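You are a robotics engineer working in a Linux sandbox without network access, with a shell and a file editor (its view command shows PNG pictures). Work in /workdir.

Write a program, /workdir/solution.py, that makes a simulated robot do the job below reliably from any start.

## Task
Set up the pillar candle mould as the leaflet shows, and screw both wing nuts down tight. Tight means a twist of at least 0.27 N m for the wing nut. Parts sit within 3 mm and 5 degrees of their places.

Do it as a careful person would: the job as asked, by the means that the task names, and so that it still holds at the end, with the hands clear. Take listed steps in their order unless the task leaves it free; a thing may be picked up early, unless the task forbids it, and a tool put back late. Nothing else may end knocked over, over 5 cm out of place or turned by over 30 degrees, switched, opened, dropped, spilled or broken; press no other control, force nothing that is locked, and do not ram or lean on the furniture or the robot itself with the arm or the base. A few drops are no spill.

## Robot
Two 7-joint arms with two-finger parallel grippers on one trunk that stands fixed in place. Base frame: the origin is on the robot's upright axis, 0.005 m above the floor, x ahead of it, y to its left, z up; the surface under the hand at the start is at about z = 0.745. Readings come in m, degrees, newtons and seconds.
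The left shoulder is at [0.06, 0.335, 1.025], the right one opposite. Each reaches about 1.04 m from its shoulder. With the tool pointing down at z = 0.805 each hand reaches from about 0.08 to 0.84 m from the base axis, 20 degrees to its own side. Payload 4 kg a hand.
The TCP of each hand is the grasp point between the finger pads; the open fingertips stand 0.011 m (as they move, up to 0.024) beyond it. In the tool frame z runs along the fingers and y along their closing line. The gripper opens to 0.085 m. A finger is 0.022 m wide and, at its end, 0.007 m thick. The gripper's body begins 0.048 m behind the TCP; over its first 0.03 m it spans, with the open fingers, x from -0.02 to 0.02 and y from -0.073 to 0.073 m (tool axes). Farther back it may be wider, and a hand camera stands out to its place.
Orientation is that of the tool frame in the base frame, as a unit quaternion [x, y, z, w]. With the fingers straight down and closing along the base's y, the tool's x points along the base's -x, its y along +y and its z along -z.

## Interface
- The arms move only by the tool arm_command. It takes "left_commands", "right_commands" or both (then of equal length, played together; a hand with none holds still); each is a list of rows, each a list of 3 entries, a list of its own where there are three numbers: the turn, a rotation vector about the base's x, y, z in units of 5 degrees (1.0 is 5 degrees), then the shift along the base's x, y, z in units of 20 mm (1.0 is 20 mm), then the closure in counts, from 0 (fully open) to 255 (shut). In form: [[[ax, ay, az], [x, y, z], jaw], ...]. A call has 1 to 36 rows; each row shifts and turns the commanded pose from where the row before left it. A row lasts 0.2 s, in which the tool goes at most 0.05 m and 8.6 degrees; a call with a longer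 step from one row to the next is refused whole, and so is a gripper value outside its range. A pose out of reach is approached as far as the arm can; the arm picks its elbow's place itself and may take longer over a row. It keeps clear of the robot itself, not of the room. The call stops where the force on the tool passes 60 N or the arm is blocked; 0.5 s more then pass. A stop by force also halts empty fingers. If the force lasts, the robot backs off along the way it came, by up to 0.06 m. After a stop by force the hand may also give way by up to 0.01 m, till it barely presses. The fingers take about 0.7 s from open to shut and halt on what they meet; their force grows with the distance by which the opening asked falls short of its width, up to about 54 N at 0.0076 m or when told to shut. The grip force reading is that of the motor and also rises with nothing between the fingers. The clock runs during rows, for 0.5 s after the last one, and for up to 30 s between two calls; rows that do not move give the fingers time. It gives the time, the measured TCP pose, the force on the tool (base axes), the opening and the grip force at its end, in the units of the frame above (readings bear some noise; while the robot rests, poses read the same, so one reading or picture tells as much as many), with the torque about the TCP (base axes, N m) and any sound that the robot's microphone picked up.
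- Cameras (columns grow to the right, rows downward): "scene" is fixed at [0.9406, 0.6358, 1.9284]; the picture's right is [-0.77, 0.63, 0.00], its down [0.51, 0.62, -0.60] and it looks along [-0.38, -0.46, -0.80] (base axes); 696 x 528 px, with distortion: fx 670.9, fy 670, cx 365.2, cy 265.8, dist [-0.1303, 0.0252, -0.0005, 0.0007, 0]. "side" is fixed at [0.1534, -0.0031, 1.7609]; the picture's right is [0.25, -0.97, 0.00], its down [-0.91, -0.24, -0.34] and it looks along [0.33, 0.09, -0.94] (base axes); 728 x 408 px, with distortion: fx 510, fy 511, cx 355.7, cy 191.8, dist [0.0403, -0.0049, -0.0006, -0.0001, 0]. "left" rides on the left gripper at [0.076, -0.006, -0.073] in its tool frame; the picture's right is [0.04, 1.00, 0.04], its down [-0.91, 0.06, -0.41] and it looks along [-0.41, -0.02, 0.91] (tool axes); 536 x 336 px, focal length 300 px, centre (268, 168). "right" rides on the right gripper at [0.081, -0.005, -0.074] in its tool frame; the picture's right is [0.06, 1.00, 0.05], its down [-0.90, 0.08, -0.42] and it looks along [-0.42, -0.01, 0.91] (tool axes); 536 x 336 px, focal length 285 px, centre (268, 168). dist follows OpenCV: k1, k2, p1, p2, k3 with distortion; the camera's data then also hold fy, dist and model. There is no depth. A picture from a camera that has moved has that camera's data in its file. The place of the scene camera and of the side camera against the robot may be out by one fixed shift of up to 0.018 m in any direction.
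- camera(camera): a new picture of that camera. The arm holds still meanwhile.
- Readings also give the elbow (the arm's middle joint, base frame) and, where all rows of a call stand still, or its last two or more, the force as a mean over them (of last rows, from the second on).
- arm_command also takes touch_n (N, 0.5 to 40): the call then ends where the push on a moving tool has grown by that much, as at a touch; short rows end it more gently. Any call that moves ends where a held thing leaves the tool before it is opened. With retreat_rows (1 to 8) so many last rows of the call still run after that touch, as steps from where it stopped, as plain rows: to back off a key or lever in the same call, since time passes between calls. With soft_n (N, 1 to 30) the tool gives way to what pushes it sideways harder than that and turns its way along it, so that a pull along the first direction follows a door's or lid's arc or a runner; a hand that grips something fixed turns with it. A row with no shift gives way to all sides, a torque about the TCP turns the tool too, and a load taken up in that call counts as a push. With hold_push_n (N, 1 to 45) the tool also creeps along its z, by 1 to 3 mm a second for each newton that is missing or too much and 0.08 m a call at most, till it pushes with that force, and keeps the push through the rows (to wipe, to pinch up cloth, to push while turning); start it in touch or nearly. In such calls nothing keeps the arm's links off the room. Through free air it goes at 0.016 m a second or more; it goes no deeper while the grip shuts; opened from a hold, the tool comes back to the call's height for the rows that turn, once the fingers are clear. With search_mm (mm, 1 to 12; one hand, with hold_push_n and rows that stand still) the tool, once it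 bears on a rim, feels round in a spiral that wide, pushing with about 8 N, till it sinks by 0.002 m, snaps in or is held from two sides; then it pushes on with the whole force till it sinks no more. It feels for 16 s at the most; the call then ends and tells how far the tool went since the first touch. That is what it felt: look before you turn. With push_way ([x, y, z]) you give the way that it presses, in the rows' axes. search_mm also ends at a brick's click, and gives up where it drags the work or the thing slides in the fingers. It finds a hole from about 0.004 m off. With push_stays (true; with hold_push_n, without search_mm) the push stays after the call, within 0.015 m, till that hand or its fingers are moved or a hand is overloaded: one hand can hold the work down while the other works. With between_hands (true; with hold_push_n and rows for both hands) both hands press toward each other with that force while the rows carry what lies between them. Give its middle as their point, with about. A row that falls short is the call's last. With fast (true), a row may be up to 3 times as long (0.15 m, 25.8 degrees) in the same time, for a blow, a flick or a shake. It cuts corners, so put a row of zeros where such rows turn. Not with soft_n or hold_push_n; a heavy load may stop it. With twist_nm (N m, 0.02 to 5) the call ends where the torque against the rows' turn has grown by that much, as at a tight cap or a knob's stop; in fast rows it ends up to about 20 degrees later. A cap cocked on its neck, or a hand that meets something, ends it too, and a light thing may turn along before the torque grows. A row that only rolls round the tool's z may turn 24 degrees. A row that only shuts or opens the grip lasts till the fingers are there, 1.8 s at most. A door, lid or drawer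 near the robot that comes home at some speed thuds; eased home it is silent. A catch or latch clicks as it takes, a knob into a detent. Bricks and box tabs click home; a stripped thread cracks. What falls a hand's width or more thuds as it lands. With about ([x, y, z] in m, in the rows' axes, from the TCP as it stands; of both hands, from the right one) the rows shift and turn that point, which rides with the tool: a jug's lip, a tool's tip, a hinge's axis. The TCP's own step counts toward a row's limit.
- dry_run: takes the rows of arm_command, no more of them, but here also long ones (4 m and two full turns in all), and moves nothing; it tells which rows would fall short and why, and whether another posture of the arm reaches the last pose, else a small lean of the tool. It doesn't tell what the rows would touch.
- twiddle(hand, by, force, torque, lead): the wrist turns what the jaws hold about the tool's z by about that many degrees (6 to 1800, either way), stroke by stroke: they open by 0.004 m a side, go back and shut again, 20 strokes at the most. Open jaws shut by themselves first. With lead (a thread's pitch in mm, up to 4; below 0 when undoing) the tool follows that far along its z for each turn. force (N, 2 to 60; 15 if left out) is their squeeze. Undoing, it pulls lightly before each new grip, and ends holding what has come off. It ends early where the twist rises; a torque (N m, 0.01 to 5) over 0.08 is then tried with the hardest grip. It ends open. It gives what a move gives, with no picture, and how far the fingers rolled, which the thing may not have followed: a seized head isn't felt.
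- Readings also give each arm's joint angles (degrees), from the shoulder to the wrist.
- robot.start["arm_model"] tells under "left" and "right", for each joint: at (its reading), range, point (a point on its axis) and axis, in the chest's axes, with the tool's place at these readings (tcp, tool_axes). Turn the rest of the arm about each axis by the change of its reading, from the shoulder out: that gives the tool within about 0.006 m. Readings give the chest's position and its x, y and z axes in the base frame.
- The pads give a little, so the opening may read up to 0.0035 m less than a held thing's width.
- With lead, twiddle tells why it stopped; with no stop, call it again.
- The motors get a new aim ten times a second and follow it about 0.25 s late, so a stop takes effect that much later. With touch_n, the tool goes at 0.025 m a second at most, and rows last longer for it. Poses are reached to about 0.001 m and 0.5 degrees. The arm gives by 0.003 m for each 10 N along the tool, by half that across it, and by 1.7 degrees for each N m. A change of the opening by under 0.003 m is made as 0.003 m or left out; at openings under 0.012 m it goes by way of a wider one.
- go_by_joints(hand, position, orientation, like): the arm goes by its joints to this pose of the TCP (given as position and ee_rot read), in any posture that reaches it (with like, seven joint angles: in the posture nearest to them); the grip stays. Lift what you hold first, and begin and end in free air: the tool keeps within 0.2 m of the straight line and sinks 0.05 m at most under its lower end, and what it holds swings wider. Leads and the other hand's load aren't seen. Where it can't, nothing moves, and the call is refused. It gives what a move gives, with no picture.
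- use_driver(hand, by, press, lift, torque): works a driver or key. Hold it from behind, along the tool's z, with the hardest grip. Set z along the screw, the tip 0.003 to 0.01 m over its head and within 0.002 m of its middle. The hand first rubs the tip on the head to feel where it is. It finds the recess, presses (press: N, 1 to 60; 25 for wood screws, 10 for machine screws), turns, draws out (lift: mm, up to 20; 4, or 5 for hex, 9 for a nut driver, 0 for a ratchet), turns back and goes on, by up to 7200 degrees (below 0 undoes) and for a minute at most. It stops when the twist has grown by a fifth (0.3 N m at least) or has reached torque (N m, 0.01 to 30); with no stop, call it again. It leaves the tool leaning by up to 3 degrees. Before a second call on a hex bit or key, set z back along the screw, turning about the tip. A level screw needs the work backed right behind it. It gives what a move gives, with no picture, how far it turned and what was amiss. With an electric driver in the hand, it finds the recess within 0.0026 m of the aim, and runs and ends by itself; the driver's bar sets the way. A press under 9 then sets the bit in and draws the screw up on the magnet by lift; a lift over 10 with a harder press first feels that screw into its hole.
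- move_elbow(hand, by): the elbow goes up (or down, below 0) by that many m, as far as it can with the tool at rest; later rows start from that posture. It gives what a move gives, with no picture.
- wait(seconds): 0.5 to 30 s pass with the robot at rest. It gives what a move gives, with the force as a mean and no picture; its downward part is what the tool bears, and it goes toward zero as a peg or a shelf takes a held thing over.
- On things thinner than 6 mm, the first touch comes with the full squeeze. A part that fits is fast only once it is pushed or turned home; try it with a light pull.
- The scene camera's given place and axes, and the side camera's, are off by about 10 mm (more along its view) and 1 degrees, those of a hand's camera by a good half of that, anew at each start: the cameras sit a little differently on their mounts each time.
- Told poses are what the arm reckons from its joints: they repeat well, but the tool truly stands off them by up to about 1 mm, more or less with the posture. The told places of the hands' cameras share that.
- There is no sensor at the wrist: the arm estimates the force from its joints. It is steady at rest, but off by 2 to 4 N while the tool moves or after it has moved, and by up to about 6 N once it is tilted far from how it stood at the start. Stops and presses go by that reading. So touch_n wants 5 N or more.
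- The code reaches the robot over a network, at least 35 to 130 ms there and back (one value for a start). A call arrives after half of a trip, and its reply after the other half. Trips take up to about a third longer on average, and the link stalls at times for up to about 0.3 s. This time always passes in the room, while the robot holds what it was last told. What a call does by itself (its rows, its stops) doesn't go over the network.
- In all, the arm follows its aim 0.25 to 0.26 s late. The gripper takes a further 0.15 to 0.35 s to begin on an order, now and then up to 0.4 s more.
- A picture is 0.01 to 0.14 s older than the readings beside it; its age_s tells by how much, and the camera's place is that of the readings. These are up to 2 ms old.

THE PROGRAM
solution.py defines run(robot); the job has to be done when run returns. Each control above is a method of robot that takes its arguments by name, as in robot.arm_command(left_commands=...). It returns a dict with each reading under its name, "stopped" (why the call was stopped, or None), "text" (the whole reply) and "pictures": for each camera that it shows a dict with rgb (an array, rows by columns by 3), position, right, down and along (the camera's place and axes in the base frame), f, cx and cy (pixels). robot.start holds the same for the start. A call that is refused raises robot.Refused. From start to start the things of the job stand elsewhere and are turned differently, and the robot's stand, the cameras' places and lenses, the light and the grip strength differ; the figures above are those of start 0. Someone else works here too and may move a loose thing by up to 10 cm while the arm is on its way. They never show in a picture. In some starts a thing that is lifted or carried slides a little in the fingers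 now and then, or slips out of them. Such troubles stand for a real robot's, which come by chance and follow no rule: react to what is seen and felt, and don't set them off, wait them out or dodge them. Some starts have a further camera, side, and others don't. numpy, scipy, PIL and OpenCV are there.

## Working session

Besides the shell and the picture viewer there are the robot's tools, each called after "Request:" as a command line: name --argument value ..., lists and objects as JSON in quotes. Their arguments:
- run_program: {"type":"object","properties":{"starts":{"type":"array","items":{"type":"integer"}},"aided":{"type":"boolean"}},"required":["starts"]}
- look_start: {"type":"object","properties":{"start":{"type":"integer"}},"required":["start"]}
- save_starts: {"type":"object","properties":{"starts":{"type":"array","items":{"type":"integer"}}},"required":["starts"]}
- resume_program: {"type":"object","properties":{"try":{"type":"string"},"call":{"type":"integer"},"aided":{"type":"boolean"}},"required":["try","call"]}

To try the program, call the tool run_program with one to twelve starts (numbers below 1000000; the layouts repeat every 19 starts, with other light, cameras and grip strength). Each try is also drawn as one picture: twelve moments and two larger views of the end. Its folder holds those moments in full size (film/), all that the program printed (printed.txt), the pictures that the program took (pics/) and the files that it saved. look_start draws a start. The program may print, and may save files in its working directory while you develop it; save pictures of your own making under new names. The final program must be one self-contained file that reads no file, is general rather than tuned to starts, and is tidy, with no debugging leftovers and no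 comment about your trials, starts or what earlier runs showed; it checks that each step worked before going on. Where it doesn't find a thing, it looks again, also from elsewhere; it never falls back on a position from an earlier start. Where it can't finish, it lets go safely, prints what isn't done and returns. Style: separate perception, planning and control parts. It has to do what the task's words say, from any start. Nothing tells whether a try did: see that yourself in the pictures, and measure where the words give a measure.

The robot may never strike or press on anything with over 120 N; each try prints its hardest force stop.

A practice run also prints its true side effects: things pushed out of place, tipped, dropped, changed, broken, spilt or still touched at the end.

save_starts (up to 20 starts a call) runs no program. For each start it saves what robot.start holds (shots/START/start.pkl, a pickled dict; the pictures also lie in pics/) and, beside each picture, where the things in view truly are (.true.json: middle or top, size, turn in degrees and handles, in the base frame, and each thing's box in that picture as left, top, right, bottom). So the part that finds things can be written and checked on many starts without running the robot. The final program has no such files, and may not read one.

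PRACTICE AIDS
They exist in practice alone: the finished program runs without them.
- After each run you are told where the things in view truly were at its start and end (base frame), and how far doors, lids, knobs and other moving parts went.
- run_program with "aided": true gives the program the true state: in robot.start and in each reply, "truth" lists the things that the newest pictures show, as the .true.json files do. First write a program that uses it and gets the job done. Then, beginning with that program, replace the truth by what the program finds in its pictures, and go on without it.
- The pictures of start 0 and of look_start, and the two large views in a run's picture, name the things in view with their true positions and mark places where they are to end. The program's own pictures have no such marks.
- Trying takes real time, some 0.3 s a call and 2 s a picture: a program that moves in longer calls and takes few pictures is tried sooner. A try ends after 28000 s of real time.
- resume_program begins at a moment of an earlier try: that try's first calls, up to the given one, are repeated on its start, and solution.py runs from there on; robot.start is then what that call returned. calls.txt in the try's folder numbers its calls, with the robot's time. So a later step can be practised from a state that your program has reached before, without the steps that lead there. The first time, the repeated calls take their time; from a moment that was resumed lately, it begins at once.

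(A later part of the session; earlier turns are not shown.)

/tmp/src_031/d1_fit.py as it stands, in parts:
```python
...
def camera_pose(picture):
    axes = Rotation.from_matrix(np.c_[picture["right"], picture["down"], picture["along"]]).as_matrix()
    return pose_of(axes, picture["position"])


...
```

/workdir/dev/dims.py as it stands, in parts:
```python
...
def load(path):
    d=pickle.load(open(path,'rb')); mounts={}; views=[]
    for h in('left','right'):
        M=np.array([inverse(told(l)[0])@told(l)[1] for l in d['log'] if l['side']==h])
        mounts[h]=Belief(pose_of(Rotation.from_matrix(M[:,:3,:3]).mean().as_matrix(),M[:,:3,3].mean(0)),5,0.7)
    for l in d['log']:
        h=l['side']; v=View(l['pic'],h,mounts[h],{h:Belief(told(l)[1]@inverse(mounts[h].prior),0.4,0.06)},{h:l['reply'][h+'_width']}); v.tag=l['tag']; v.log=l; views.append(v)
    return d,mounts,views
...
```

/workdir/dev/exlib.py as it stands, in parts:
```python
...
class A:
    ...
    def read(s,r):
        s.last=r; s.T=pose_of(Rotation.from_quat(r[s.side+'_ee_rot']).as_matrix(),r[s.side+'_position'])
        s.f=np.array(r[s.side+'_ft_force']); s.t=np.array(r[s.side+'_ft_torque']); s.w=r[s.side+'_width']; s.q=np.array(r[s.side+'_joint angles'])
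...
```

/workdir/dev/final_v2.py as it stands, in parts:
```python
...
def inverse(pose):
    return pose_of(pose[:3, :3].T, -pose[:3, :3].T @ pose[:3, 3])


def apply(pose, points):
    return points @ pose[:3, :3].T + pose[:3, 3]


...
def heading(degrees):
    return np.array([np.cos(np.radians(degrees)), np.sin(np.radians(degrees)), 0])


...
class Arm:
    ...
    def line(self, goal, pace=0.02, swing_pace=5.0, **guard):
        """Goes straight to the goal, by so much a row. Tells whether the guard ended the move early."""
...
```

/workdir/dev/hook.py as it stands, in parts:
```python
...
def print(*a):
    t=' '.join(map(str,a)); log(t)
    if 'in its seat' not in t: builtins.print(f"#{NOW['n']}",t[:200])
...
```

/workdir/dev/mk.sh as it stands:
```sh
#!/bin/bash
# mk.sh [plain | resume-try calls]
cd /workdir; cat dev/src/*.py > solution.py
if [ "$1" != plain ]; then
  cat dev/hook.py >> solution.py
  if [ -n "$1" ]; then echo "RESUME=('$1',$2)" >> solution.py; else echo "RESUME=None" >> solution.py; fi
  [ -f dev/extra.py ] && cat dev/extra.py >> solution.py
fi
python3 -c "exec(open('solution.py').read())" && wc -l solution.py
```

```bash
cd /workdir; dev/mk.sh plain; awk 'length>120{print FILENAME": "FNR}' solution.py; grep -nE "open\(|pickle|truth|import |TODO|debug|sleep" solution.py; python3 -m pyflakes solution.py 2>&1 | head; sed -n 1,40p solution.py; grep -n "^# [A-Z]" solution.py; cp solution.py dev/final_v2.py; md5sum solution.py
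```

```text
2428 solution.py
8:import contextlib
9:import copy
10:import heapq
11:import itertools
12:from dataclasses import dataclass
13:from functools import cached_property, lru_cache
15:import cv2
16:import numpy as np
17:from scipy import ndimage
18:from scipy.spatial import ConvexHull
19:from scipy.spatial.transform import Rotation
python3.13: No module named pyflakes
"""Sets up the pillar candle mould: wick pin, two halves, clamp band, top bar, and two wing nuts screwed tight.

Perception fits models of the parts to the edges in the hand cameras' pictures. Planning chooses views, grasps
and clear ways, with stops on the table where a part has to be turned over. Control moves the arms and feels for
contact. The job goes through the parts in the leaflet's order and looks at each in its seat before it goes on.
"""

import contextlib
import copy
import heapq
import itertools
from dataclasses import dataclass
from functools import cached_property, lru_cache

import cv2
import numpy as np
from scipy import ndimage
from scipy.spatial import ConvexHull
from scipy.spatial.transform import Rotation

cv2.setNumThreads(1)

MM = 1e-3
X, Y, Z = np.eye(3)


class Trouble(Exception):
    """A step did not work out."""


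# ======================================================================
# Geometry: poses are 4 x 4 matrices, lengths metres, angles degrees
# ======================================================================

def unit(v):
    return v / (np.linalg.norm(v, axis=-1, keepdims=True) + 1e-12)


def pose_of(axes=np.eye(3), origin=(0, 0, 0)):
    pose = np.eye(4)
32:# Geometry: poses are 4 x 4 matrices, lengths metres, angles degrees
247:# Models: the kit, the gripper and the furniture, in millimetres
466:# Perception: shapes are fitted to the edges in the hand cameras' pictures
1249:# Planning: postures, ways, views and grasps
1755:# Control: one arm with its gripper and camera
2260:# The job
afed45b77115b7a29d8bdbcb8bea08f4  solution.py
```

Request:
run_program --starts '[122,123,124,125,126,127,128,129,130,131,132,133]'

```text
start 122: the program ran to its end; ended at 953 s after 608 calls; force stops 0; side effects: none; picture: runs/042_start122/film.png
truly, at the start (base frame, m): mould base middle [0.518, -0.137, 0.822], turned 160.0 degrees; wick pin middle [0.557, 0.172, 0.827], turned 50.0 degrees; mould half middle [0.565, 0.061, 0.818], turned -48.0 degrees; mould half middle [0.432, 0.245, 0.818], turned -98.0 degrees; clamp band middle [0.352, -0.443, 0.781], turned 147.0 degrees; top bar middle [0.559, -0.368, 0.784], turned 86.0 degrees; wing nut middle [0.443, -0.289, 0.776], turned -142.0 degrees; wing nut middle [0.425, -0.411, 0.776], turned -134.0 degrees; mould half board middle [0.464, 0.148, 0.764], turned -82.0 degrees; mould clamp board middle [0.47, -0.393, 0.768], turned -72.0 degrees; mould leaflet middle [0.751, -0.119, 0.891], turned -91.0 degrees
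truly, at the end (base frame, m): mould base middle [0.515, -0.138, 0.822], turned 158.0 degrees; wick pin middle [0.515, -0.138, 0.824], turned 11.0 degrees; mould half middle [0.528, -0.143, 0.819], turned -22.0 degrees; mould half middle [0.503, -0.133, 0.819], turned 158.0 degrees; clamp band middle [0.515, -0.138, 0.825], turned 158.0 degrees; top bar middle [0.515, -0.138, 0.873], turned -23.0 degrees; wing nut middle [0.571, -0.161, 0.888], turned -109.0 degrees; wing nut middle [0.459, -0.115, 0.888], turned -97.0 degrees; black bag middle [0.188, 0.714, 0.957], its own corners [[0.053, 0.52, 0.957], [0.316, 0.516, 0.959], [0.323, 0.916, 0.956], [0.059, 0.92, 0.956]], 100% lying open; mould clamp board middle [0.471, -0.393, 0.768], turned -72.0 degrees
A pin is in its seat.
A half is in its seat.
A half is in its seat.
A band is in its seat.
A bar is in its seat.
A wing nut is tight.
A wing nut is tight.
The mould is set up and both wing nuts are tight.

start 123: the program ran to its end; ended at 1159 s after 727 calls; force stops 0; side effects: none; picture: runs/042_start123/film.png
truly, at the start (base frame, m): mould base middle [0.577, 0.153, 0.808], turned -164.0 degrees; wick pin middle [0.412, 0.509, 0.814], turned 102.0 degrees; mould half middle [0.517, 0.48, 0.806], turned -84.0 degrees; mould half middle [0.578, 0.329, 0.806], turned -119.0 degrees; clamp band middle [0.453, -0.232, 0.77], turned 61.0 degrees; top bar middle [0.681, -0.182, 0.773], turned -76.0 degrees; wing nut middle [0.474, -0.161, 0.765], turned 169.0 degrees; wing nut middle [0.574, -0.162, 0.765], turned 99.0 degrees; mould clamp board middle [0.598, -0.202, 0.758], turned -76.0 degrees; mould half board middle [0.532, 0.434, 0.754], turned -97.0 degrees; mould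 leaflet middle [0.838, 0.043, 0.881], turned -85.0 degrees
truly, at the end (base frame, m): mould base middle [0.572, 0.15, 0.808], turned -160.0 degrees; wick pin middle [0.572, 0.15, 0.81], turned 75.0 degrees; mould half middle [0.584, 0.154, 0.805], turned 20.0 degrees; mould half middle [0.56, 0.145, 0.805], turned -160.0 degrees; clamp band middle [0.573, 0.15, 0.811], turned -160.0 degrees; top bar middle [0.572, 0.15, 0.856], turned -160.0 degrees; wing nut middle [0.518, 0.13, 0.871], turned 28.0 degrees; wing nut middle [0.626, 0.169, 0.871], turned 57.0 degrees
A pin is in its seat.
A half is in its seat.
A half is in its seat.
A band is in its seat.
A bar is in its seat.
A wing nut is tight.
A wing nut is tight.
The mould is set up and both wing nuts are tight.

start 124: the program ran to its end; ended at 990 s after 648 calls; force stops 0; side effects: none; picture: runs/042_start124/film.png
truly, at the start (base frame, m): mould base middle [0.441, -0.041, 0.815], turned -100.0 degrees; wick pin middle [0.396, 0.144, 0.82], turned -162.0 degrees; mould half middle [0.521, 0.188, 0.81], turned -33.0 degrees; mould half middle [0.567, 0.322, 0.81], turned 44.0 degrees; clamp band middle [0.396, -0.226, 0.769], turned 133.0 degrees; top bar middle [0.5, -0.344, 0.769], turned 24.0 degrees; wing nut middle [0.433, -0.466, 0.765], turned -2.0 degrees; wing nut middle [0.518, -0.239, 0.763], turned -89.0 degrees; mould clamp board middle [0.43, -0.355, 0.757], turned -99.0 degrees; mould half board middle [0.472, 0.222, 0.754], turned -105.0 degrees; mould leaflet middle [0.716, -0.101, 0.881], turned -92.0 degrees
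truly, at the end (base frame, m): mould base middle [0.438, -0.043, 0.815], turned -99.0 degrees; wick pin middle [0.438, -0.043, 0.817], turned 172.0 degrees; mould half middle [0.44, -0.028, 0.812], turned 81.0 degrees; mould half middle [0.436, -0.056, 0.812], turned -99.0 degrees; clamp band middle [0.438, -0.042, 0.818], turned -99.0 degrees; top bar middle [0.439, -0.042, 0.868], turned 81.0 degrees; wing nut middle [0.448, 0.02, 0.884], turned 62.0 degrees; wing nut middle [0.428, -0.105, 0.884], turned 49.0 degrees; mould clamp board middle [0.43, -0.355, 0.757], turned -99.0 degrees
A pin is in its seat.
A half is in its seat.
A half is in its seat.
A band is in its seat.
A bar is in its seat.
A wing nut is tight.
A wing nut is tight.
The mould is set up and both wing nuts are tight.

start 125: the program ran to its end; ended at 1053 s after 641 calls; force stops 0; side effects: none; picture: runs/042_start125/film.png
truly, at the start (base frame, m): mould base middle [0.444, -0.151, 0.819], turned -122.0 degrees; wick pin middle [0.387, 0.237, 0.823], turned 26.0 degrees; mould half middle [0.598, 0.147, 0.814], turned -2.0 degrees; mould half middle [0.374, 0.133, 0.814], turned 44.0 degrees; clamp band middle [0.516, -0.329, 0.776], turned -98.0 degrees; top bar middle [0.55, -0.461, 0.776], turned -137.0 degrees; wing nut middle [0.387, -0.41, 0.771], turned 49.0 degrees; wing nut middle [0.428, -0.494, 0.772], turned 15.0 degrees; mould clamp board middle [0.472, -0.44, 0.764], turned -93.0 degrees; mould half board middle [0.478, 0.145, 0.76], turned -97.0 degrees; mould leaflet middle [0.757, -0.151, 0.888], turned -94.0 degrees
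truly, at the end (base frame, m): mould base middle [0.441, -0.152, 0.819], turned -124.0 degrees; wick pin middle [0.441, -0.152, 0.82], turned 1.0 degrees; mould half middle [0.434, -0.163, 0.816], turned -123.0 degrees; mould half middle [0.449, -0.14, 0.816], turned 57.0 degrees; clamp band middle [0.442, -0.151, 0.821], turned -124.0 degrees; top bar middle [0.441, -0.152, 0.869], turned -123.0 degrees; wing nut middle [0.475, -0.101, 0.885], turned 22.0 degrees; wing nut middle [0.408, -0.202, 0.885], turned 12.0 degrees; black bag middle [0.231, 0.712, 0.953], its own corners [[0.088, 0.526, 0.953], [0.35, 0.509, 0.956], [0.375, 0.908, 0.953], [0.113, 0.925, 0.953]], 100% lying open
Setback: the pin is sliding out of the fingers.
A pin is in its seat.
Setback: the part left the fingers.
A half is in its seat.
A half is in its seat.
A band is in its seat.
A bar is in its seat.
A wing nut is tight.
A wing nut is tight.
The mould is set up and both wing nuts are tight.

start 126: the program ran to its end; ended at 953 s after 638 calls; force stops 0; side effects: none; picture: runs/042_start126/film.png
truly, at the start (base frame, m): mould base middle [0.581, -0.038, 0.82], turned 15.0 degrees; wick pin middle [0.659, 0.268, 0.825], turned 163.0 degrees; mould half middle [0.563, 0.327, 0.816], turned -63.0 degrees; mould half middle [0.531, 0.268, 0.816], turned 14.0 degrees; clamp band middle [0.558, -0.218, 0.78], turned 127.0 degrees; top bar middle [0.633, -0.332, 0.779], turned -40.0 degrees; wing nut middle [0.437, -0.416, 0.775], turned -11.0 degrees; wing nut middle [0.459, -0.218, 0.776], turned -17.0 degrees; mould clamp board middle [0.567, -0.323, 0.768], turned -98.0 degrees; mould half board middle [0.654, 0.272, 0.764], turned -98.0 degrees
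truly, at the end (base frame, m): mould base middle [0.578, -0.042, 0.82], turned 14.0 degrees; wick pin middle [0.578, -0.042, 0.821], turned 130.0 degrees; mould half middle [0.566, -0.046, 0.817], turned -166.0 degrees; mould half middle [0.591, -0.039, 0.817], turned 14.0 degrees; clamp band middle [0.578, -0.042, 0.822], turned -166.0 degrees; top bar middle [0.578, -0.042, 0.868], turned 14.0 degrees; wing nut middle [0.522, -0.057, 0.883], turned -32.0 degrees; wing nut middle [0.635, -0.028, 0.883], turned -32.0 degrees
A pin is in its seat.
A half is in its seat.
A half is in its seat.
A band is in its seat.
A bar is in its seat.
Setback: the nut is not where it was thought to be.
A wing nut is tight.
A wing nut is tight.
The mould is set up and both wing nuts are tight.

start 127: the program ran to its end; ended at 872 s after 578 calls; force stops 0; side effects: none; picture: runs/042_start127/film.png
truly, at the start (base frame, m): mould base middle [0.524, -0.129, 0.821], turned -99.0 degrees; wick pin middle [0.53, 0.095, 0.826], turned 24.0 degrees; mould half middle [0.482, 0.238, 0.817], turned 143.0 degrees; mould half middle [0.391, 0.107, 0.817], turned -132.0 degrees; clamp band middle [0.391, -0.379, 0.78], turned -65.0 degrees; top bar middle [0.587, -0.368, 0.782], turned -86.0 degrees; wing nut middle [0.382, -0.286, 0.775], turned 63.0 degrees; wing nut middle [0.484, -0.524, 0.765], turned 173.0 degrees; mould clamp board middle [0.507, -0.374, 0.768], turned -86.0 degrees; mould half board middle [0.514, 0.143, 0.764], turned -97.0 degrees
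truly, at the end (base frame, m): mould base middle [0.523, -0.129, 0.821], turned -100.0 degrees; wick pin middle [0.523, -0.129, 0.823], turned 14.0 degrees; mould half middle [0.525, -0.116, 0.818], turned 80.0 degrees; mould half middle [0.521, -0.143, 0.818], turned -100.0 degrees; clamp band middle [0.523, -0.129, 0.824], turned 81.0 degrees; top bar middle [0.523, -0.129, 0.871], turned -100.0 degrees; wing nut middle [0.513, -0.188, 0.886], turned -60.0 degrees; wing nut middle [0.533, -0.071, 0.886], turned 132.0 degrees; black bag middle [0.257, 0.709, 0.957], its own corners [[0.116, 0.52, 0.957], [0.378, 0.507, 0.96], [0.398, 0.906, 0.957], [0.135, 0.919, 0.957]], 100% lying open
A pin is in its seat.
A half is in its seat.
A half is in its seat.
A band is in its seat.
A bar is in its seat.
A wing nut is tight.
Setback: the nut is not where it was thought to be.
A wing nut is tight.
The mould is set up and both wing nuts are tight.

start 128: the program ran to its end; ended at 1301 s after 840 calls; force stops 0; side effects: none; picture: runs/042_start128/film.png
truly, at the start (base frame, m): mould base middle [0.525, 0.068, 0.812], turned -46.0 degrees; wick pin middle [0.576, 0.431, 0.816], turned 77.0 degrees; mould half middle [0.677, 0.355, 0.807], turned 179.0 degrees; mould half middle [0.457, 0.396, 0.807], turned 154.0 degrees; clamp band middle [0.437, -0.279, 0.766], turned 35.0 degrees; top bar middle [0.637, -0.217, 0.768], turned -77.0 degrees; wing nut middle [0.45, -0.1, 0.751], turned -18.0 degrees; wing nut middle [0.604, -0.101, 0.761], turned -163.0 degrees; mould clamp board middle [0.554, -0.236, 0.754], turned -77.0 degrees; mould half board middle [0.555, 0.345, 0.75], turned -84.0 degrees
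truly, at the end (base frame, m): mould base middle [0.515, 0.069, 0.812], turned -46.0 degrees; wick pin middle [0.516, 0.069, 0.813], turned -110.0 degrees; mould half middle [0.505, 0.079, 0.808], turned 134.0 degrees; mould half middle [0.525, 0.059, 0.808], turned -46.0 degrees; clamp band middle [0.516, 0.069, 0.814], turned 134.0 degrees; top bar middle [0.516, 0.069, 0.864], turned -45.0 degrees; wing nut middle [0.56, 0.024, 0.881], turned -60.0 degrees; wing nut middle [0.471, 0.114, 0.881], turned 24.0 degrees
Setback: the part left the fingers.
A pin is in its seat.
A half is in its seat.
A half is in its seat.
A band is in its seat.
A bar is in its seat.
Setback: the part left the fingers.
A wing nut is tight.
A wing nut is tight.
The mould is set up and both wing nuts are tight.

start 129: the program ran to its end; ended at 998 s after 624 calls; force stops 0; side effects: none; picture: runs/042_start129/film.png
truly, at the start (base frame, m): mould base middle [0.456, -0.007, 0.824], turned 0.0 degrees; wick pin middle [0.609, 0.247, 0.828], turned 158.0 degrees; mould half middle [0.402, 0.249, 0.819], turned 19.0 degrees; mould half middle [0.507, 0.233, 0.819], turned -60.0 degrees; clamp band middle [0.446, -0.305, 0.78], turned -150.0 degrees; top bar middle [0.59, -0.329, 0.782], turned -99.0 degrees; wing nut middle [0.56, -0.209, 0.775], turned 153.0 degrees; wing nut middle [0.542, -0.432, 0.775], turned -80.0 degrees; mould clamp board middle [0.516, -0.318, 0.767], turned -99.0 degrees; mould half board middle [0.474, 0.281, 0.763], turned -85.0 degrees; mould leaflet middle [0.777, -0.053, 0.89], turned -88.0 degrees
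truly, at the end (base frame, m): mould base middle [0.47, -0.047, 0.824], turned 38.0 degrees; wick pin middle [0.47, -0.047, 0.825], turned 150.0 degrees; mould half middle [0.481, -0.038, 0.82], turned 38.0 degrees; mould half middle [0.459, -0.055, 0.82], turned -142.0 degrees; clamp band middle [0.47, -0.047, 0.826], turned -142.0 degrees; top bar middle [0.47, -0.046, 0.876], turned -141.0 degrees; wing nut middle [0.519, -0.008, 0.892], turned -171.0 degrees; wing nut middle [0.421, -0.086, 0.892], turned -166.0 degrees; mould half board middle [0.474, 0.281, 0.763], turned -85.0 degrees
A pin is in its seat.
Setback: the half is sliding out of the fingers.
A half is in its seat.
A half is in its seat.
A band is in its seat.
A bar is in its seat.
A wing nut is tight.
A wing nut is tight.
The mould is set up and both wing nuts are tight.

start 130: the program ran to its end; ended at 1116 s after 737 calls; force stops 0; side effects: none; picture: runs/042_start130/film.png
truly, at the start (base frame, m): mould base middle [0.591, -0.095, 0.808], turned 166.0 degrees; wick pin middle [0.772, 0.284, 0.813], turned 131.0 degrees; mould half middle [0.763, 0.098, 0.804], turned 169.0 degrees; mould half middle [0.654, 0.142, 0.804], turned 157.0 degrees; clamp band middle [0.518, -0.292, 0.764], turned -141.0 degrees; top bar middle [0.708, -0.322, 0.766], turned 95.0 degrees; wing nut middle [0.628, -0.394, 0.759], turned 115.0 degrees; wing nut middle [0.665, -0.396, 0.759], turned -111.0 degrees; mould clamp board middle [0.635, -0.335, 0.752], turned -90.0 degrees; mould half board middle [0.663, 0.192, 0.749], turned -97.0 degrees
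truly, at the end (base frame, m): mould base middle [0.591, -0.095, 0.808], turned 166.0 degrees; wick pin middle [0.591, -0.094, 0.809], turned 105.0 degrees; mould half middle [0.605, -0.098, 0.804], turned -14.0 degrees; mould half middle [0.578, -0.091, 0.804], turned 166.0 degrees; clamp band middle [0.592, -0.095, 0.81], turned 166.0 degrees; top bar middle [0.591, -0.095, 0.859], turned -14.0 degrees; wing nut middle [0.532, -0.08, 0.875], turned 128.0 degrees; wing nut middle [0.651, -0.11, 0.875], turned 116.0 degrees
A pin is in its seat.
A half is in its seat.
A half is in its seat.
A band is in its seat.
A bar is in its seat.
Setback: the nut is not where it was thought to be.
A wing nut is tight.
A wing nut is tight.
The mould is set up and both wing nuts are tight.

start 131: the program ran to its end; ended at 944 s after 584 calls; force stops 0; side effects: none; picture: runs/042_start131/film.png
truly, at the start (base frame, m): mould base middle [0.627, -0.06, 0.82], turned 40.0 degrees; wick pin middle [0.749, 0.293, 0.824], turned -15.0 degrees; mould half middle [0.679, 0.142, 0.815], turned -69.0 degrees; mould half middle [0.584, 0.319, 0.815], turned -23.0 degrees; clamp band middle [0.465, -0.402, 0.776], turned 173.0 degrees; top bar middle [0.64, -0.357, 0.778], turned -103.0 degrees; wing nut middle [0.408, -0.3, 0.765], turned 63.0 degrees; wing nut middle [0.675, -0.399, 0.772], turned -130.0 degrees; mould clamp board middle [0.565, -0.34, 0.764], turned -103.0 degrees; mould half board middle [0.618, 0.22, 0.759], turned -103.0 degrees
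truly, at the end (base frame, m): mould base middle [0.627, -0.06, 0.82], turned 41.0 degrees; wick pin middle [0.626, -0.06, 0.821], turned -64.0 degrees; mould half middle [0.637, -0.05, 0.816], turned 40.0 degrees; mould half middle [0.616, -0.069, 0.816], turned -140.0 degrees; clamp band middle [0.627, -0.059, 0.822], turned -139.0 degrees; top bar middle [0.626, -0.059, 0.872], turned -139.0 degrees; wing nut middle [0.579, -0.1, 0.888], turned 82.0 degrees; wing nut middle [0.674, -0.019, 0.888], turned -100.0 degrees
A pin is in its seat.
A half is in its seat.
A half is in its seat.
A band is in its seat.
A bar is in its seat.
A wing nut is tight.
A wing nut is tight.
The mould is set up and both wing nuts are tight.

start 132: the program ran to its end; ended at 1107 s after 734 calls; force stops 0; side effects: none; picture: runs/042_start132/film.png
truly, at the start (base frame, m): mould base middle [0.525, -0.014, 0.81], turned 53.0 degrees; wick pin middle [0.403, 0.179, 0.816], turned -38.0 degrees; mould half middle [0.438, 0.329, 0.807], turned 116.0 degrees; mould half middle [0.565, 0.189, 0.807], turned -168.0 degrees; clamp band middle [0.445, -0.448, 0.767], turned -23.0 degrees; top bar middle [0.645, -0.313, 0.774], turned -91.0 degrees; wing nut middle [0.518, -0.443, 0.757], turned -80.0 degrees; wing nut middle [0.549, -0.333, 0.766], turned -171.0 degrees; mould clamp board middle [0.559, -0.311, 0.759], turned -91.0 degrees; mould half board middle [0.5, 0.29, 0.754], turned -92.0 degrees
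truly, at the end (base frame, m): mould base middle [0.518, -0.017, 0.81], turned 51.0 degrees; wick pin middle [0.518, -0.017, 0.812], turned -48.0 degrees; mould half middle [0.51, -0.028, 0.807], turned -130.0 degrees; mould half middle [0.527, -0.007, 0.807], turned 51.0 degrees; clamp band middle [0.519, -0.018, 0.813], turned 50.0 degrees; top bar middle [0.519, -0.017, 0.859], turned -129.0 degrees; wing nut middle [0.555, 0.028, 0.874], turned -98.0 degrees; wing nut middle [0.481, -0.063, 0.874], turned 91.0 degrees
A pin is in its seat.
A half is in its seat.
Setback: the half is sliding out of the fingers.
A half is in its seat.
A band is in its seat.
A bar is in its seat.
A wing nut is tight.
A wing nut is tight.
The mould is set up and both wing nuts are tight.

start 133: the program ran to its end; ended at 2549 s after 1245 calls; force stops 0; side effects: none; picture: runs/042_start133/film.png
truly, at the start (base frame, m): mould base middle [0.547, -0.068, 0.808], turned 105.0 degrees; wick pin middle [0.474, 0.194, 0.813], turned -152.0 degrees; mould half middle [0.492, 0.377, 0.804], turned 47.0 degrees; mould half middle [0.557, 0.354, 0.804], turned -4.0 degrees; clamp band middle [0.49, -0.258, 0.767], turned 121.0 degrees; top bar middle [0.698, -0.285, 0.77], turned 48.0 degrees; wing nut middle [0.535, -0.187, 0.762], turned -172.0 degrees; wing nut middle [0.628, -0.182, 0.762], turned 124.0 degrees; mould clamp board middle [0.612, -0.299, 0.755], turned -88.0 degrees; mould half board middle [0.59, 0.278, 0.751], turned -94.0 degrees
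truly, at the end (base frame, m): mould base middle [0.544, -0.07, 0.808], turned 106.0 degrees; wick pin middle [0.545, -0.07, 0.809], turned -166.0 degrees; mould half middle [0.548, -0.083, 0.804], turned -74.0 degrees; mould half middle [0.541, -0.057, 0.804], turned 106.0 degrees; clamp band middle [0.545, -0.07, 0.81], turned -74.0 degrees; top bar middle [0.545, -0.07, 0.857], turned -74.0 degrees; wing nut middle [0.528, -0.013, 0.872], turned -103.0 degrees; wing nut middle [0.561, -0.127, 0.872], turned 66.0 degrees
Setback: the pin is sliding out of the fingers.
A pin is in its seat.
A half is in its seat.
Setback: the half is sliding out of the fingers.
Setback: the part left the fingers.
Setback: the half is not where it was thought to be.
Setback: the half is not where it was thought to be.
Setback: the half is not where it was thought to be.
Setback: the half is not where it was thought to be.
Setback: the half is not where it was thought to be.
A half is in its seat.
A band is in its seat.
A bar is in its seat.
A wing nut is tight.
A wing nut is tight.
The mould is set up and both wing nuts are tight.
```

View /workdir/runs/042_start129/film.png

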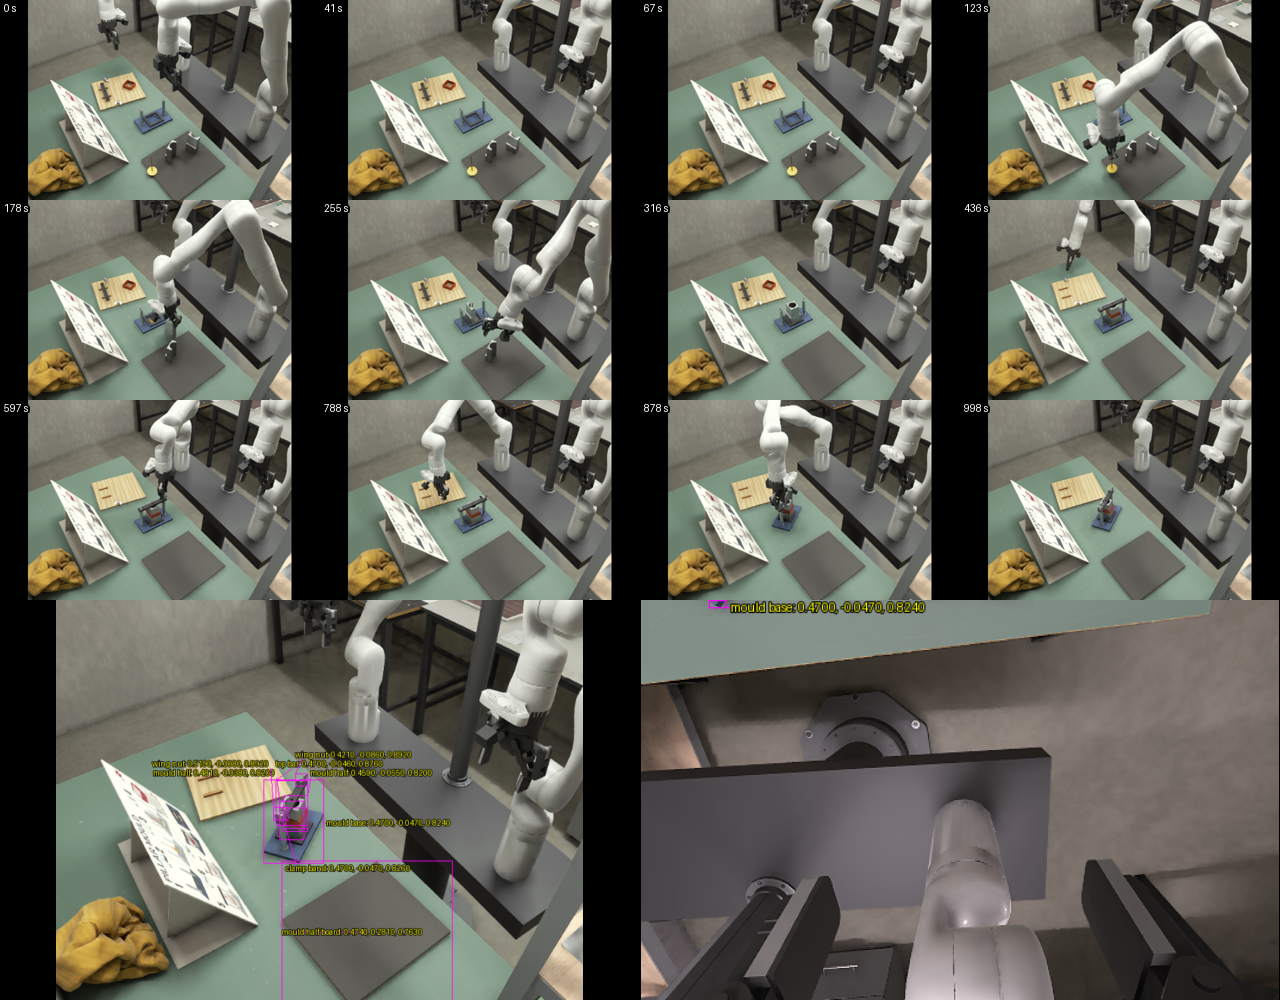

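```bash
cd /workdir; ls runs/042_start129 runs/042_start129/film; ls runs/042_start129/pics | head -70 | tr '\n' ' '; head -c 1500 runs/042_start129/calls.txt; cat dev/src/h1_crew.py
```

```text
runs/042_start129:
calls.txt
film
film.png
pics
printed.txt
solution.py

runs/042_start129/film:
00_0s.png
01_41s.png
02_67s.png
03_123s.png
04_178s.png
05_255s.png
06_316s.png
07_436s.png
08_597s.png
09_788s.png
10_878s.png
11_998s.png
000_left.json 000_left.png 000_right.json 000_right.png 000_scene.json 000_scene.png 000_side.json 000_side.png 001_left.json 001_left.png 002_right.json 002_right.png 009_left.json 009_left.png 013_left.json 013_left.png 016_left.json 016_left.png 021_right.json 021_right.png 025_right.json 025_right.png 028_right.json 028_right.png 034_right.json 034_right.png 037_right.json 037_right.png 041_right.json 041_right.png 045_right.json 045_right.png 051_left.json 051_left.png 055_left.json 055_left.png 058_left.json 058_left.png 062_left.json 062_left.png 066_left.json 066_left.png 069_left.json 069_left.png 077_left.json 077_left.png 084_left.json 084_left.png 088_left.json 088_left.png 099_left.json 099_left.png 104_left.json 104_left.png 108_left.json 108_left.png 111_left.json 111_left.png 116_left.json 116_left.png 125_left.json 125_left.png 134_left.json 134_left.png 138_left.json 138_left.png 141_left.json 141_left.png 144_left.json 144_left.png 1 0.1 s camera
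2 0.2 s camera
3 8.3 s go_by_joints
4 16.3 s go_by_joints
5 18.4 s go_by_joints
6 19.3 s arm_command
7 19.4 s camera
8 21.2 s go_by_joints
9 22.0 s arm_command
10 22.1 s camera
11 24.6 s go_by_joints
12 25.5 s arm_command
13 25.6 s camera
14 28.6 s go_by_joints
15 30.8 s go_by_joints
16 31.6 s arm_command
17 31.7 s camera
18 33.5 s go_by_joints
19 34.3 s arm_command
20 34.4 s camera
21 36.8 s go_by_joints
22 37.6 s arm_command
23 37.8 s camera
24 40.8 s go_by_joints
25 45.4 s go_by_joints
26 46.2 s arm_command
27 46.4 s camera
28 49.2 s go_by_joints
29 50.0 s arm_command
30 50.2 s camera
31 55.2 s go_by_joints
32 56.0 s arm_command
33 56.2 s camera
34 60.1 s go_by_joints
35 60.9 s arm_command
36 61.0 s camera
37 62.5 s arm_command
38 66.6 s go_by_joints
39 69.7 s go_by_joints
40 70.5 s arm_command
41 70.7 s camera
42 73.1 s go_by_joints
43 73.9 s arm_command
44 74.1 s camera
45 76.6 s go_by_joints
46 77.4 s arm_command
47 77.6 s camera
48 82.6 s go_by_joints
49 83.5 s arm_command
50 83.6 s camera
51 103.7 s go_by_joints
52 104.5 s arm_command
53 104.6 s camera
54 106.4 s go_by_joints
55 107.3 s arm_command
56 107.4 s camera
57 109.8 s arm_command
58 110.7 s arm_command
59 113.6 s go_by_joints
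60 115.0 s arm_command
61 115.9 s arm_command
62 116.0 s camera
63 116.9 s arm_command
64 119.8 s arm_command
65 121.2 s arm_command
66 122.9 s arm_command
67 123.8 s arm_command
68 123.9 s camera
69 125.9 s go_by_joints
70 127.0 s arm_command
71 127.8 s arm_command
72 127CLEAR = 0.19
PARKED = [0, -25, 0, 110, 0, 90, 0]
SURVEY = [[0, -10, 0, 100, 0, 64, 0], [0, -10, 0, 100, 0, 46, 0], [35, -5, 0, 95, 0, 47, 0]]


class Crew:
    """Both arms, of which one moves over the table while the other is parked."""

    def __init__(self, robot):
        self.arms = [Arm(robot, side) for side in ("left", "right")]
        self.active, self.scene = None, None

    def take_posture(self, arm, joints):
        arm.jump(arm.kinematics.forward(joints), joints)

    def survey(self, swing_by):
        """Pictures of the whole table from high up."""
        views = []
        for arm in self.arms:
            self.take_posture(arm, PARKED)
        for arm in self.arms:
            for joints in SURVEY:
                self.take_posture(arm, np.add(joints, [swing_by, 0, 0, 0, 0, 0, 3 * swing_by]))
                views.append(arm.look())
            self.take_posture(arm, PARKED)
        return views

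    def rise(self, arm, above):
        """Lifts the tool to this height over the table, or as near to it as the arm reaches."""
        for lift in np.arange(self.scene.table.height + above - arm.aim[2, 3], 0.005, -0.02):
            goal = within_reach(arm.kinematics, shift(Z * lift) @ arm.aim)
            if goal is not None:
                arm.line(goal, 0.03)
                arm.aim = arm.pose
                return

    def park(self, arm):
        self.rise(arm, 0.29)
        self.take_posture(arm, PARKED)

    def use(self, arm):
        """Parks the arm that is out, unless it is this one."""
        if self.active not in (None, arm):
            self.park(self.active)
        self.active = arm

    def obstacles(self, arm, headroom=0.0):
        parked = [Body("hand", shape, Belief(other.kinematics.forward(PARKED)))
                  for other in self.arms if other is not arm for shape in (PALM, fingers(WIDE_OPEN))]
        return self.scene.obstacles(headroom=headroom) + parked

    def hop(self, arm, goal, headroom=0.0):
        """Goes to the goal. A load is looked at before the last leg, which is planned anew if it has slid down."""
        self.use(arm)
        routes = find_routes(arm, goal, self.obstacles(arm, headroom), self.scene.table)
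        if not routes:
            raise NoWay("there is no clear way")
        for route in routes:
            arm.climb(route)
            load = arm.load
            if load and route is routes[-1] and self._load_has_slid(arm):
                self.hop(arm, goal @ shift(load.middle - arm.load.middle), headroom)
                return
            arm.follow(route)

    def _load_has_slid(self, arm):
        seen = self.scene.follow_load(arm.look(), arm.load)
        before, now = (apply(arm.pose @ load.pose, load.shape.skin)[:, 2].min() for load in (arm.load, seen))
        if before - now < 4 * MM:
            return False
        arm.load = seen
        if before - now > 12 * MM:
            raise Trouble(f"the {seen.kind} is sliding out of the fingers")
        return True

    def travel(self, arm, goal):
        """Goes to the goal directly or, failing that, by way of the parking place."""
        try:
            self.hop(arm, goal)
        except NoWay:
            self.park(arm)
            self.hop(arm, goal)

    def look_at(self, target, distance, slant, earlier, arms=None, headroom=0.0, **aim):
        """A picture of the target that differs from the earlier ones, by the handiest of the arms."""
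        def handiness(arm):
            return np.linalg.norm(arm.kinematics.shoulder - target) - 0.15 * (arm is self.active)

        for arm in sorted(arms or self.arms, key=handiness):
            goals = viewpoints(arm, target, distance, slant, self.obstacles(arm, headroom), earlier, **aim)
            for goal in itertools.islice(goals, 8):
                with contextlib.suppress(NoWay):
                    self.hop(arm, goal, headroom)
                    return arm.look()
        raise NoWay("no camera can get there")

    def look_over(self, target, count, distance=0.33, slant=20, arms=None):
        """Pictures of a place from several sides, taken from over all that may stand there."""
        views = []
        for _ in range(count):
            views.append(self.look_at(target, distance, slant, views, arms, TALLEST, asides=(0,)))
        return views

    def get_bearings(self):
        """Finds the base and the furniture, and calibrates both cameras."""
        views = []
        for swing_by in (0, 10, -10):
            views += self.survey(swing_by)
            base = find_base(views, TABLE_HEIGHT)
            if base:
                break
        else:
            raise Trouble("the mould's base is not to be seen")
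        self.scene = scene = Scene(views, base)
        left, right = self.arms
        right.kinematics.elbow_room = 0.2
        left.kinematics.elbow_room = np.clip(scene.table.left_end - 0.075 - left.kinematics.shoulder[1], 0.055, 0.2)
        scene.measure([view for arm in (right, left) for view in self.look_over(base.middle, 4, 0.23, 30, [arm])])
        return scene
```

```bash
cd /workdir; awk '$2>785 && $2<900' runs/042_start129/calls.txt | awk '{printf "%s:%s:%s ", $1,$2,substr($4,1,3)}'; echo; ls runs/042_start129/pics/*.png | tail -24 | xargs -n1 basename | tr '\n' ' '; cat dev/mont.py; python3 dev/mont.py view/s129.png 4 0.6 $(ls runs/042_start129/pics/*.png | tail -20)
```

```text
486:786.2:arm 487:788.3:go_ 488:790.4:go_ 489:793.0:go_ 490:794.0:arm 491:794.8:arm 492:794.9:cam 493:797.7:go_ 494:798.7:arm 495:799.5:arm 496:799.7:cam 497:800.8:arm 498:802.2:arm 499:807.5:arm 500:809.2:arm 501:811.1:arm 502:811.9:arm 503:812.0:cam 504:814.1:arm 505:815.8:arm 506:816.8:arm 507:818.9:arm 508:819.7:arm 509:821.1:arm 510:824.3:arm 511:825.2:arm 512:825.3:cam 513:826.6:arm 514:828.2:arm 515:829.2:arm 516:832.0:arm 517:832.9:arm 518:834.3:arm 519:837.2:arm 520:838.0:arm 521:838.1:cam 522:839.2:arm 523:841.2:arm 524:842.3:arm 525:847.0:arm 526:847.8:arm 527:849.2:arm 528:852.2:arm 529:853.0:arm 530:853.2:cam 531:854.1:arm 532:856.1:arm 533:857.2:arm 534:860.0:arm 535:860.8:arm 536:862.2:arm 537:865.1:arm 538:866.0:arm 539:866.1:cam 540:867.2:arm 541:869.0:arm 542:870.1:arm 543:872.9:arm 544:873.7:arm 545:875.1:arm 546:878.1:arm 547:879.0:arm 548:879.1:cam 549:880.1:arm 550:882.0:arm 551:883.0:arm 552:885.8:arm 553:886.7:arm 554:888.3:arm 555:891.2:arm 556:892.0:arm 557:892.1:cam 558:893.2:arm 559:894.8:arm 560:895.9:arm 561:898.6:arm 562:899.5:arm 
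444_right.png 456_right.png 468_right.png 488_right.png 491_right.png 499_left.png 508_left.png 521_right.png 524_right.png 530_right.png 541_right.png 545_right.png 552_right.png 561_right.png 571_right.png 580_right.png 589_right.png 599_right.png 608_right.png 617_right.png 626_right.png 636_right.png 647_right.png 658_right.png import sys,cv2,numpy as np
def mont(files,out,cols=2,scale=1.0,label=True):
    ims=[]
    for f in files:
        im=cv2.imread(f) if isinstance(f,str) else f
        im=cv2.resize(im,None,fx=scale,fy=scale,interpolation=cv2.INTER_CUBIC if scale>1 else cv2.INTER_AREA)
        if label and isinstance(f,str): cv2.putText(im,f[-38:],(4,14),0,0.45,(0,255,255),1)
        ims.append(im)
    h=max(i.shape[0] for i in ims);w=max(i.shape[1] for i in ims)
    rows=(len(ims)+cols-1)//cols
    M=np.zeros((rows*h,cols*w,3),np.uint8)
    for k,i in enumerate(ims):
        M[k//cols*h:k//cols*h+i.shape[0],k%cols*w:k%cols*w+i.shape[1]]=i
    cv2.imwrite(out,M)
if __name__=='__main__':
    mont(sys.argv[4:],sys.argv[1],int(sys.argv[2]),float(sys.argv[3]))
```

View /workdir/view/s129.png

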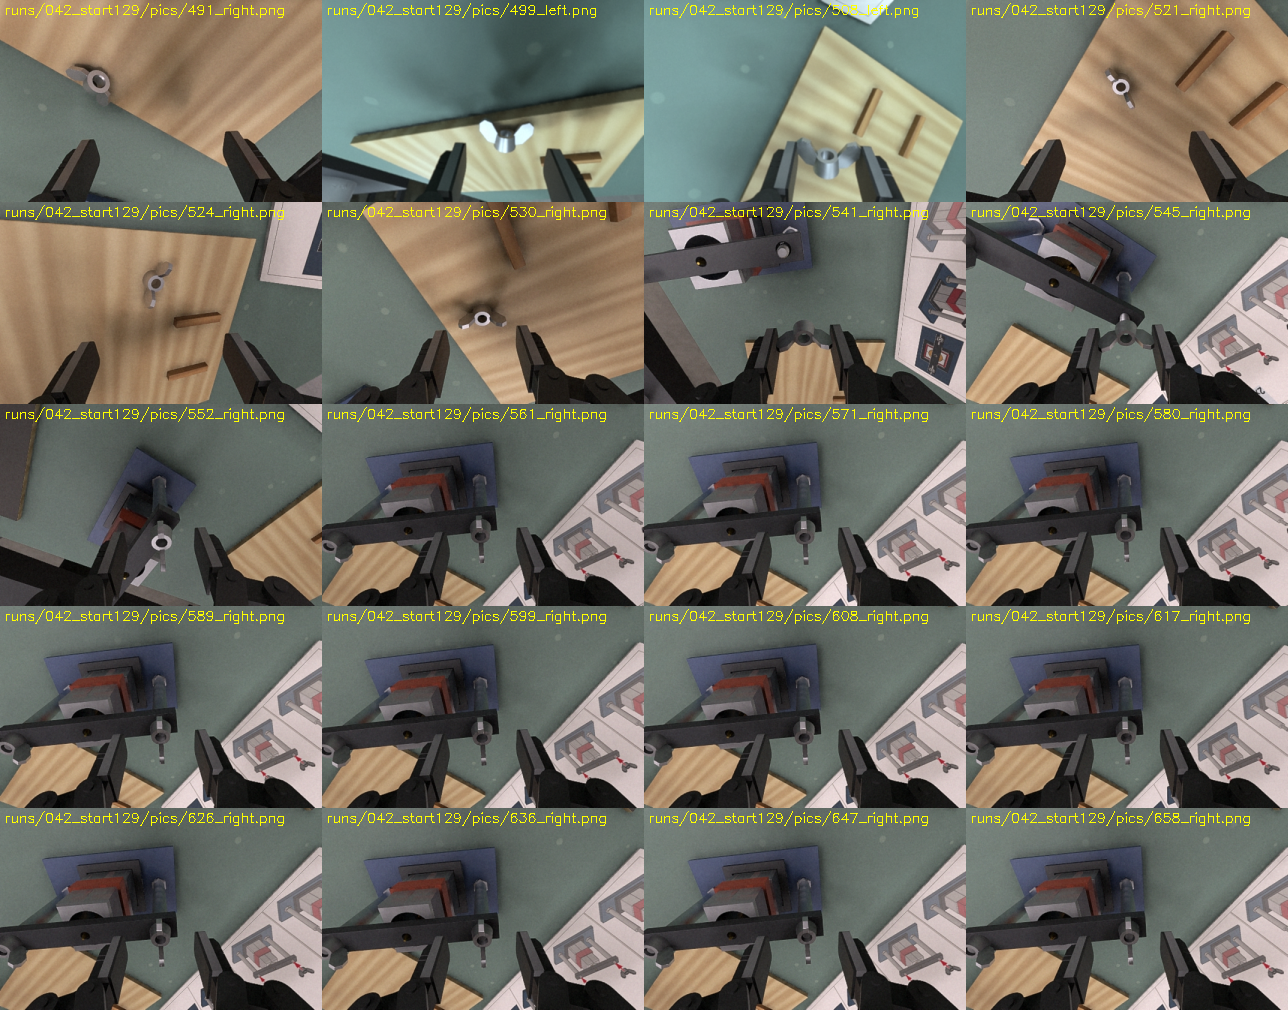

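```bash
cd /workdir; cat runs/042_start129/pics/552_right.json; echo; sed -n 1,75p dev/src/d1_fit.py; cat > /tmp/y.py <<'E'
import sys,json,glob
sys.modules['sol']=type(sys)('sol'); G=sys.modules['sol'].__dict__
exec(compile(open('/workdir/dev/final_v2.py').read(),'sol','exec'),G); globals().update({k:v for k,v in G.items() if not k.startswith('__')})
np.set_printoptions(precision=3,suppress=True)
for n in (541,545,552,561,571,658):
    p=json.load(open(f'runs/042_start129/pics/{n}_right.json')); p['rgb']=cv2.imread(f'runs/042_start129/pics/{n}_right.png')[...,::-1].copy()
    C=camera_pose(p); im=p['rgb'][...,::-1].copy()
    for yaw,col in ((0,(0,255,0)),(38,(0,0,255))):
        s=np.array([0.519,-0.007,0.88]); o=s-heading(yaw)*0.126
        q=apply(inverse(C),np.array([s,o])); q=q[:,:2]/q[:,2:]*p['f']+[p['cx'],p['cy']]
        cv2.line(im,tuple(q[0].astype(int)),tuple(q[1].astype(int)),col,2)
    print(n,C[:3,3],np.degrees(np.arctan2(C[1,0],C[0,0])))
    cv2.imwrite(f'/tmp/y{n}.png',im)
E
python3 /tmp/y.py; python3 dev/mont.py view/y129.png 3 0.8 /tmp/y5*.png /tmp/y6*.png
```

```text
{"position": [0.5849, 0.0417, 0.9938], "right": [0.5343, -0.8451, 0.0174], "down": [-0.7572, -0.4694, 0.4541], "along": [-0.3756, -0.2558, -0.8908], "f": 279.5, "cx": 268.0, "cy": 168.0, "age_s": 0.043}
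# ======================================================================
# Perception: shapes are fitted to the edges in the hand cameras' pictures
# ======================================================================

HALO = {"fingers": 0.7, "board": -1.5, "sticks": -0.5}


class Belief:
    """A pose that pictures may correct, with the doubt about it (mm, degrees) in the axes that it is given in."""

    def __init__(self, pose, place=50.0, angle=50.0):
        self.renew(pose, place, angle)

    def renew(self, pose, place, angle):
        self.pose = self.prior = pose
        self.place, self.angle = place, angle

    def doubt(self):
        return np.r_[np.broadcast_to(self.place, 3) * MM, np.radians(np.broadcast_to(self.angle, 3))]

    def drift(self):
        return np.r_[self.pose[:3, 3] - self.prior[:3, 3], twist_of(self.pose @ inverse(self.prior))[3:]]

    def correct(self, twist):
        self.pose = about(self.pose[:3, 3], nudge(twist)) @ self.pose


@dataclass(eq=False)
class Body:
    """A thing at rest in the base frame or, while it is held, in the tool frame."""
    kind: str
    shape: Shape
    belief: Belief
    held: bool = False

    @property
    def pose(self):
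        return self.belief.pose

    @property
    def middle(self):
        return apply(self.pose, self.shape.middle)

    def at(self, pose, *doubt, held=False):
        return Body(self.kind, self.shape, Belief(pose, *doubt), held)


def touches(shape, pose, bodies, margin):
    """Whether the shape at this pose comes nearer than the margin to one of the bodies."""
    for body in bodies:
        local = inverse(body.pose) @ pose
        middle = apply(local, shape.middle)
        if np.linalg.norm(middle - np.clip(middle, *body.shape.bounds)) > shape.radius + margin:
            continue
        if (body.shape.distance(apply(local, shape.skin), margin) < margin
                or shape.distance(apply(inverse(local), body.shape.skin), margin) < margin):
            return True
    return False


def camera_pose(picture):
    axes = Rotation.from_matrix(np.c_[picture["right"], picture["down"], picture["along"]]).as_matrix()
    return pose_of(axes, picture["position"])


class View:
    """A picture of a hand's camera. The mount is the camera's pose on the tool, the stance the tool's."""

    def __init__(self, picture, mount, width):
        self.rgb, self.mount = picture["rgb"], mount
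        self.focal, self.centre = picture["f"], np.array([picture["cx"], picture["cy"]]) - 0.5
        self.stance = Belief(camera_pose(picture) @ inverse(mount.prior), 0.4, 0.06)
        self.fingers = Body("fingers", fingers(width), Belief(np.eye(4)), held=True)
        rows, columns = np.indices(self.rgb.shape[:2])
        rise = np.linalg.inv(self.lens)[2]
541 [0.532 0.018 1.01 ] -7.268152158592008
545 [0.472 0.062 1.002] 32.26338374327894
552 [0.585 0.042 0.994] -57.6971705191335
561 [0.472 0.063 1.002] 32.288410571100805
571 [0.471 0.061 1.   ] 32.650790552259856
658 [0.469 0.058 0.997] 33.46023429822468
```

View /workdir/view/y129.png

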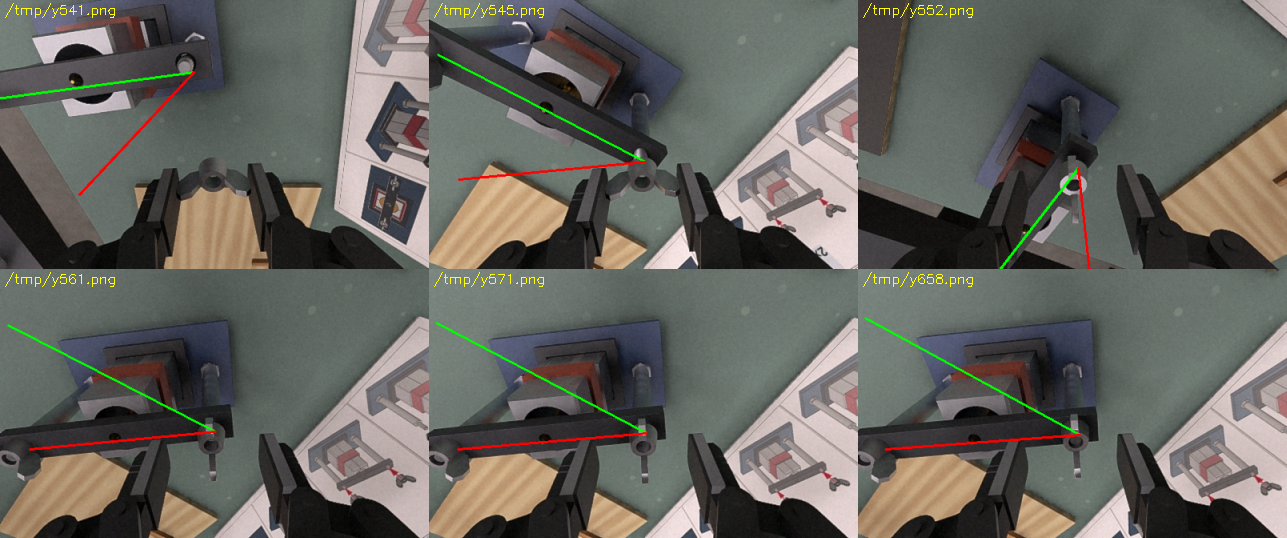

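```bash
cd /workdir; cat > solution.py <<'E'
def run(robot):
    s=robot.start
    print({k:s[k] for k in s if k.startswith('right') or k in('clock','stopped','heard')})
    for t in robot.camera(camera='right').get('truth',[]):
        if t['name'] in ('mould base','wing nut'): print({k:t[k] for k in t if k not in ('box','size')})
E
```

```text
(no output)
```

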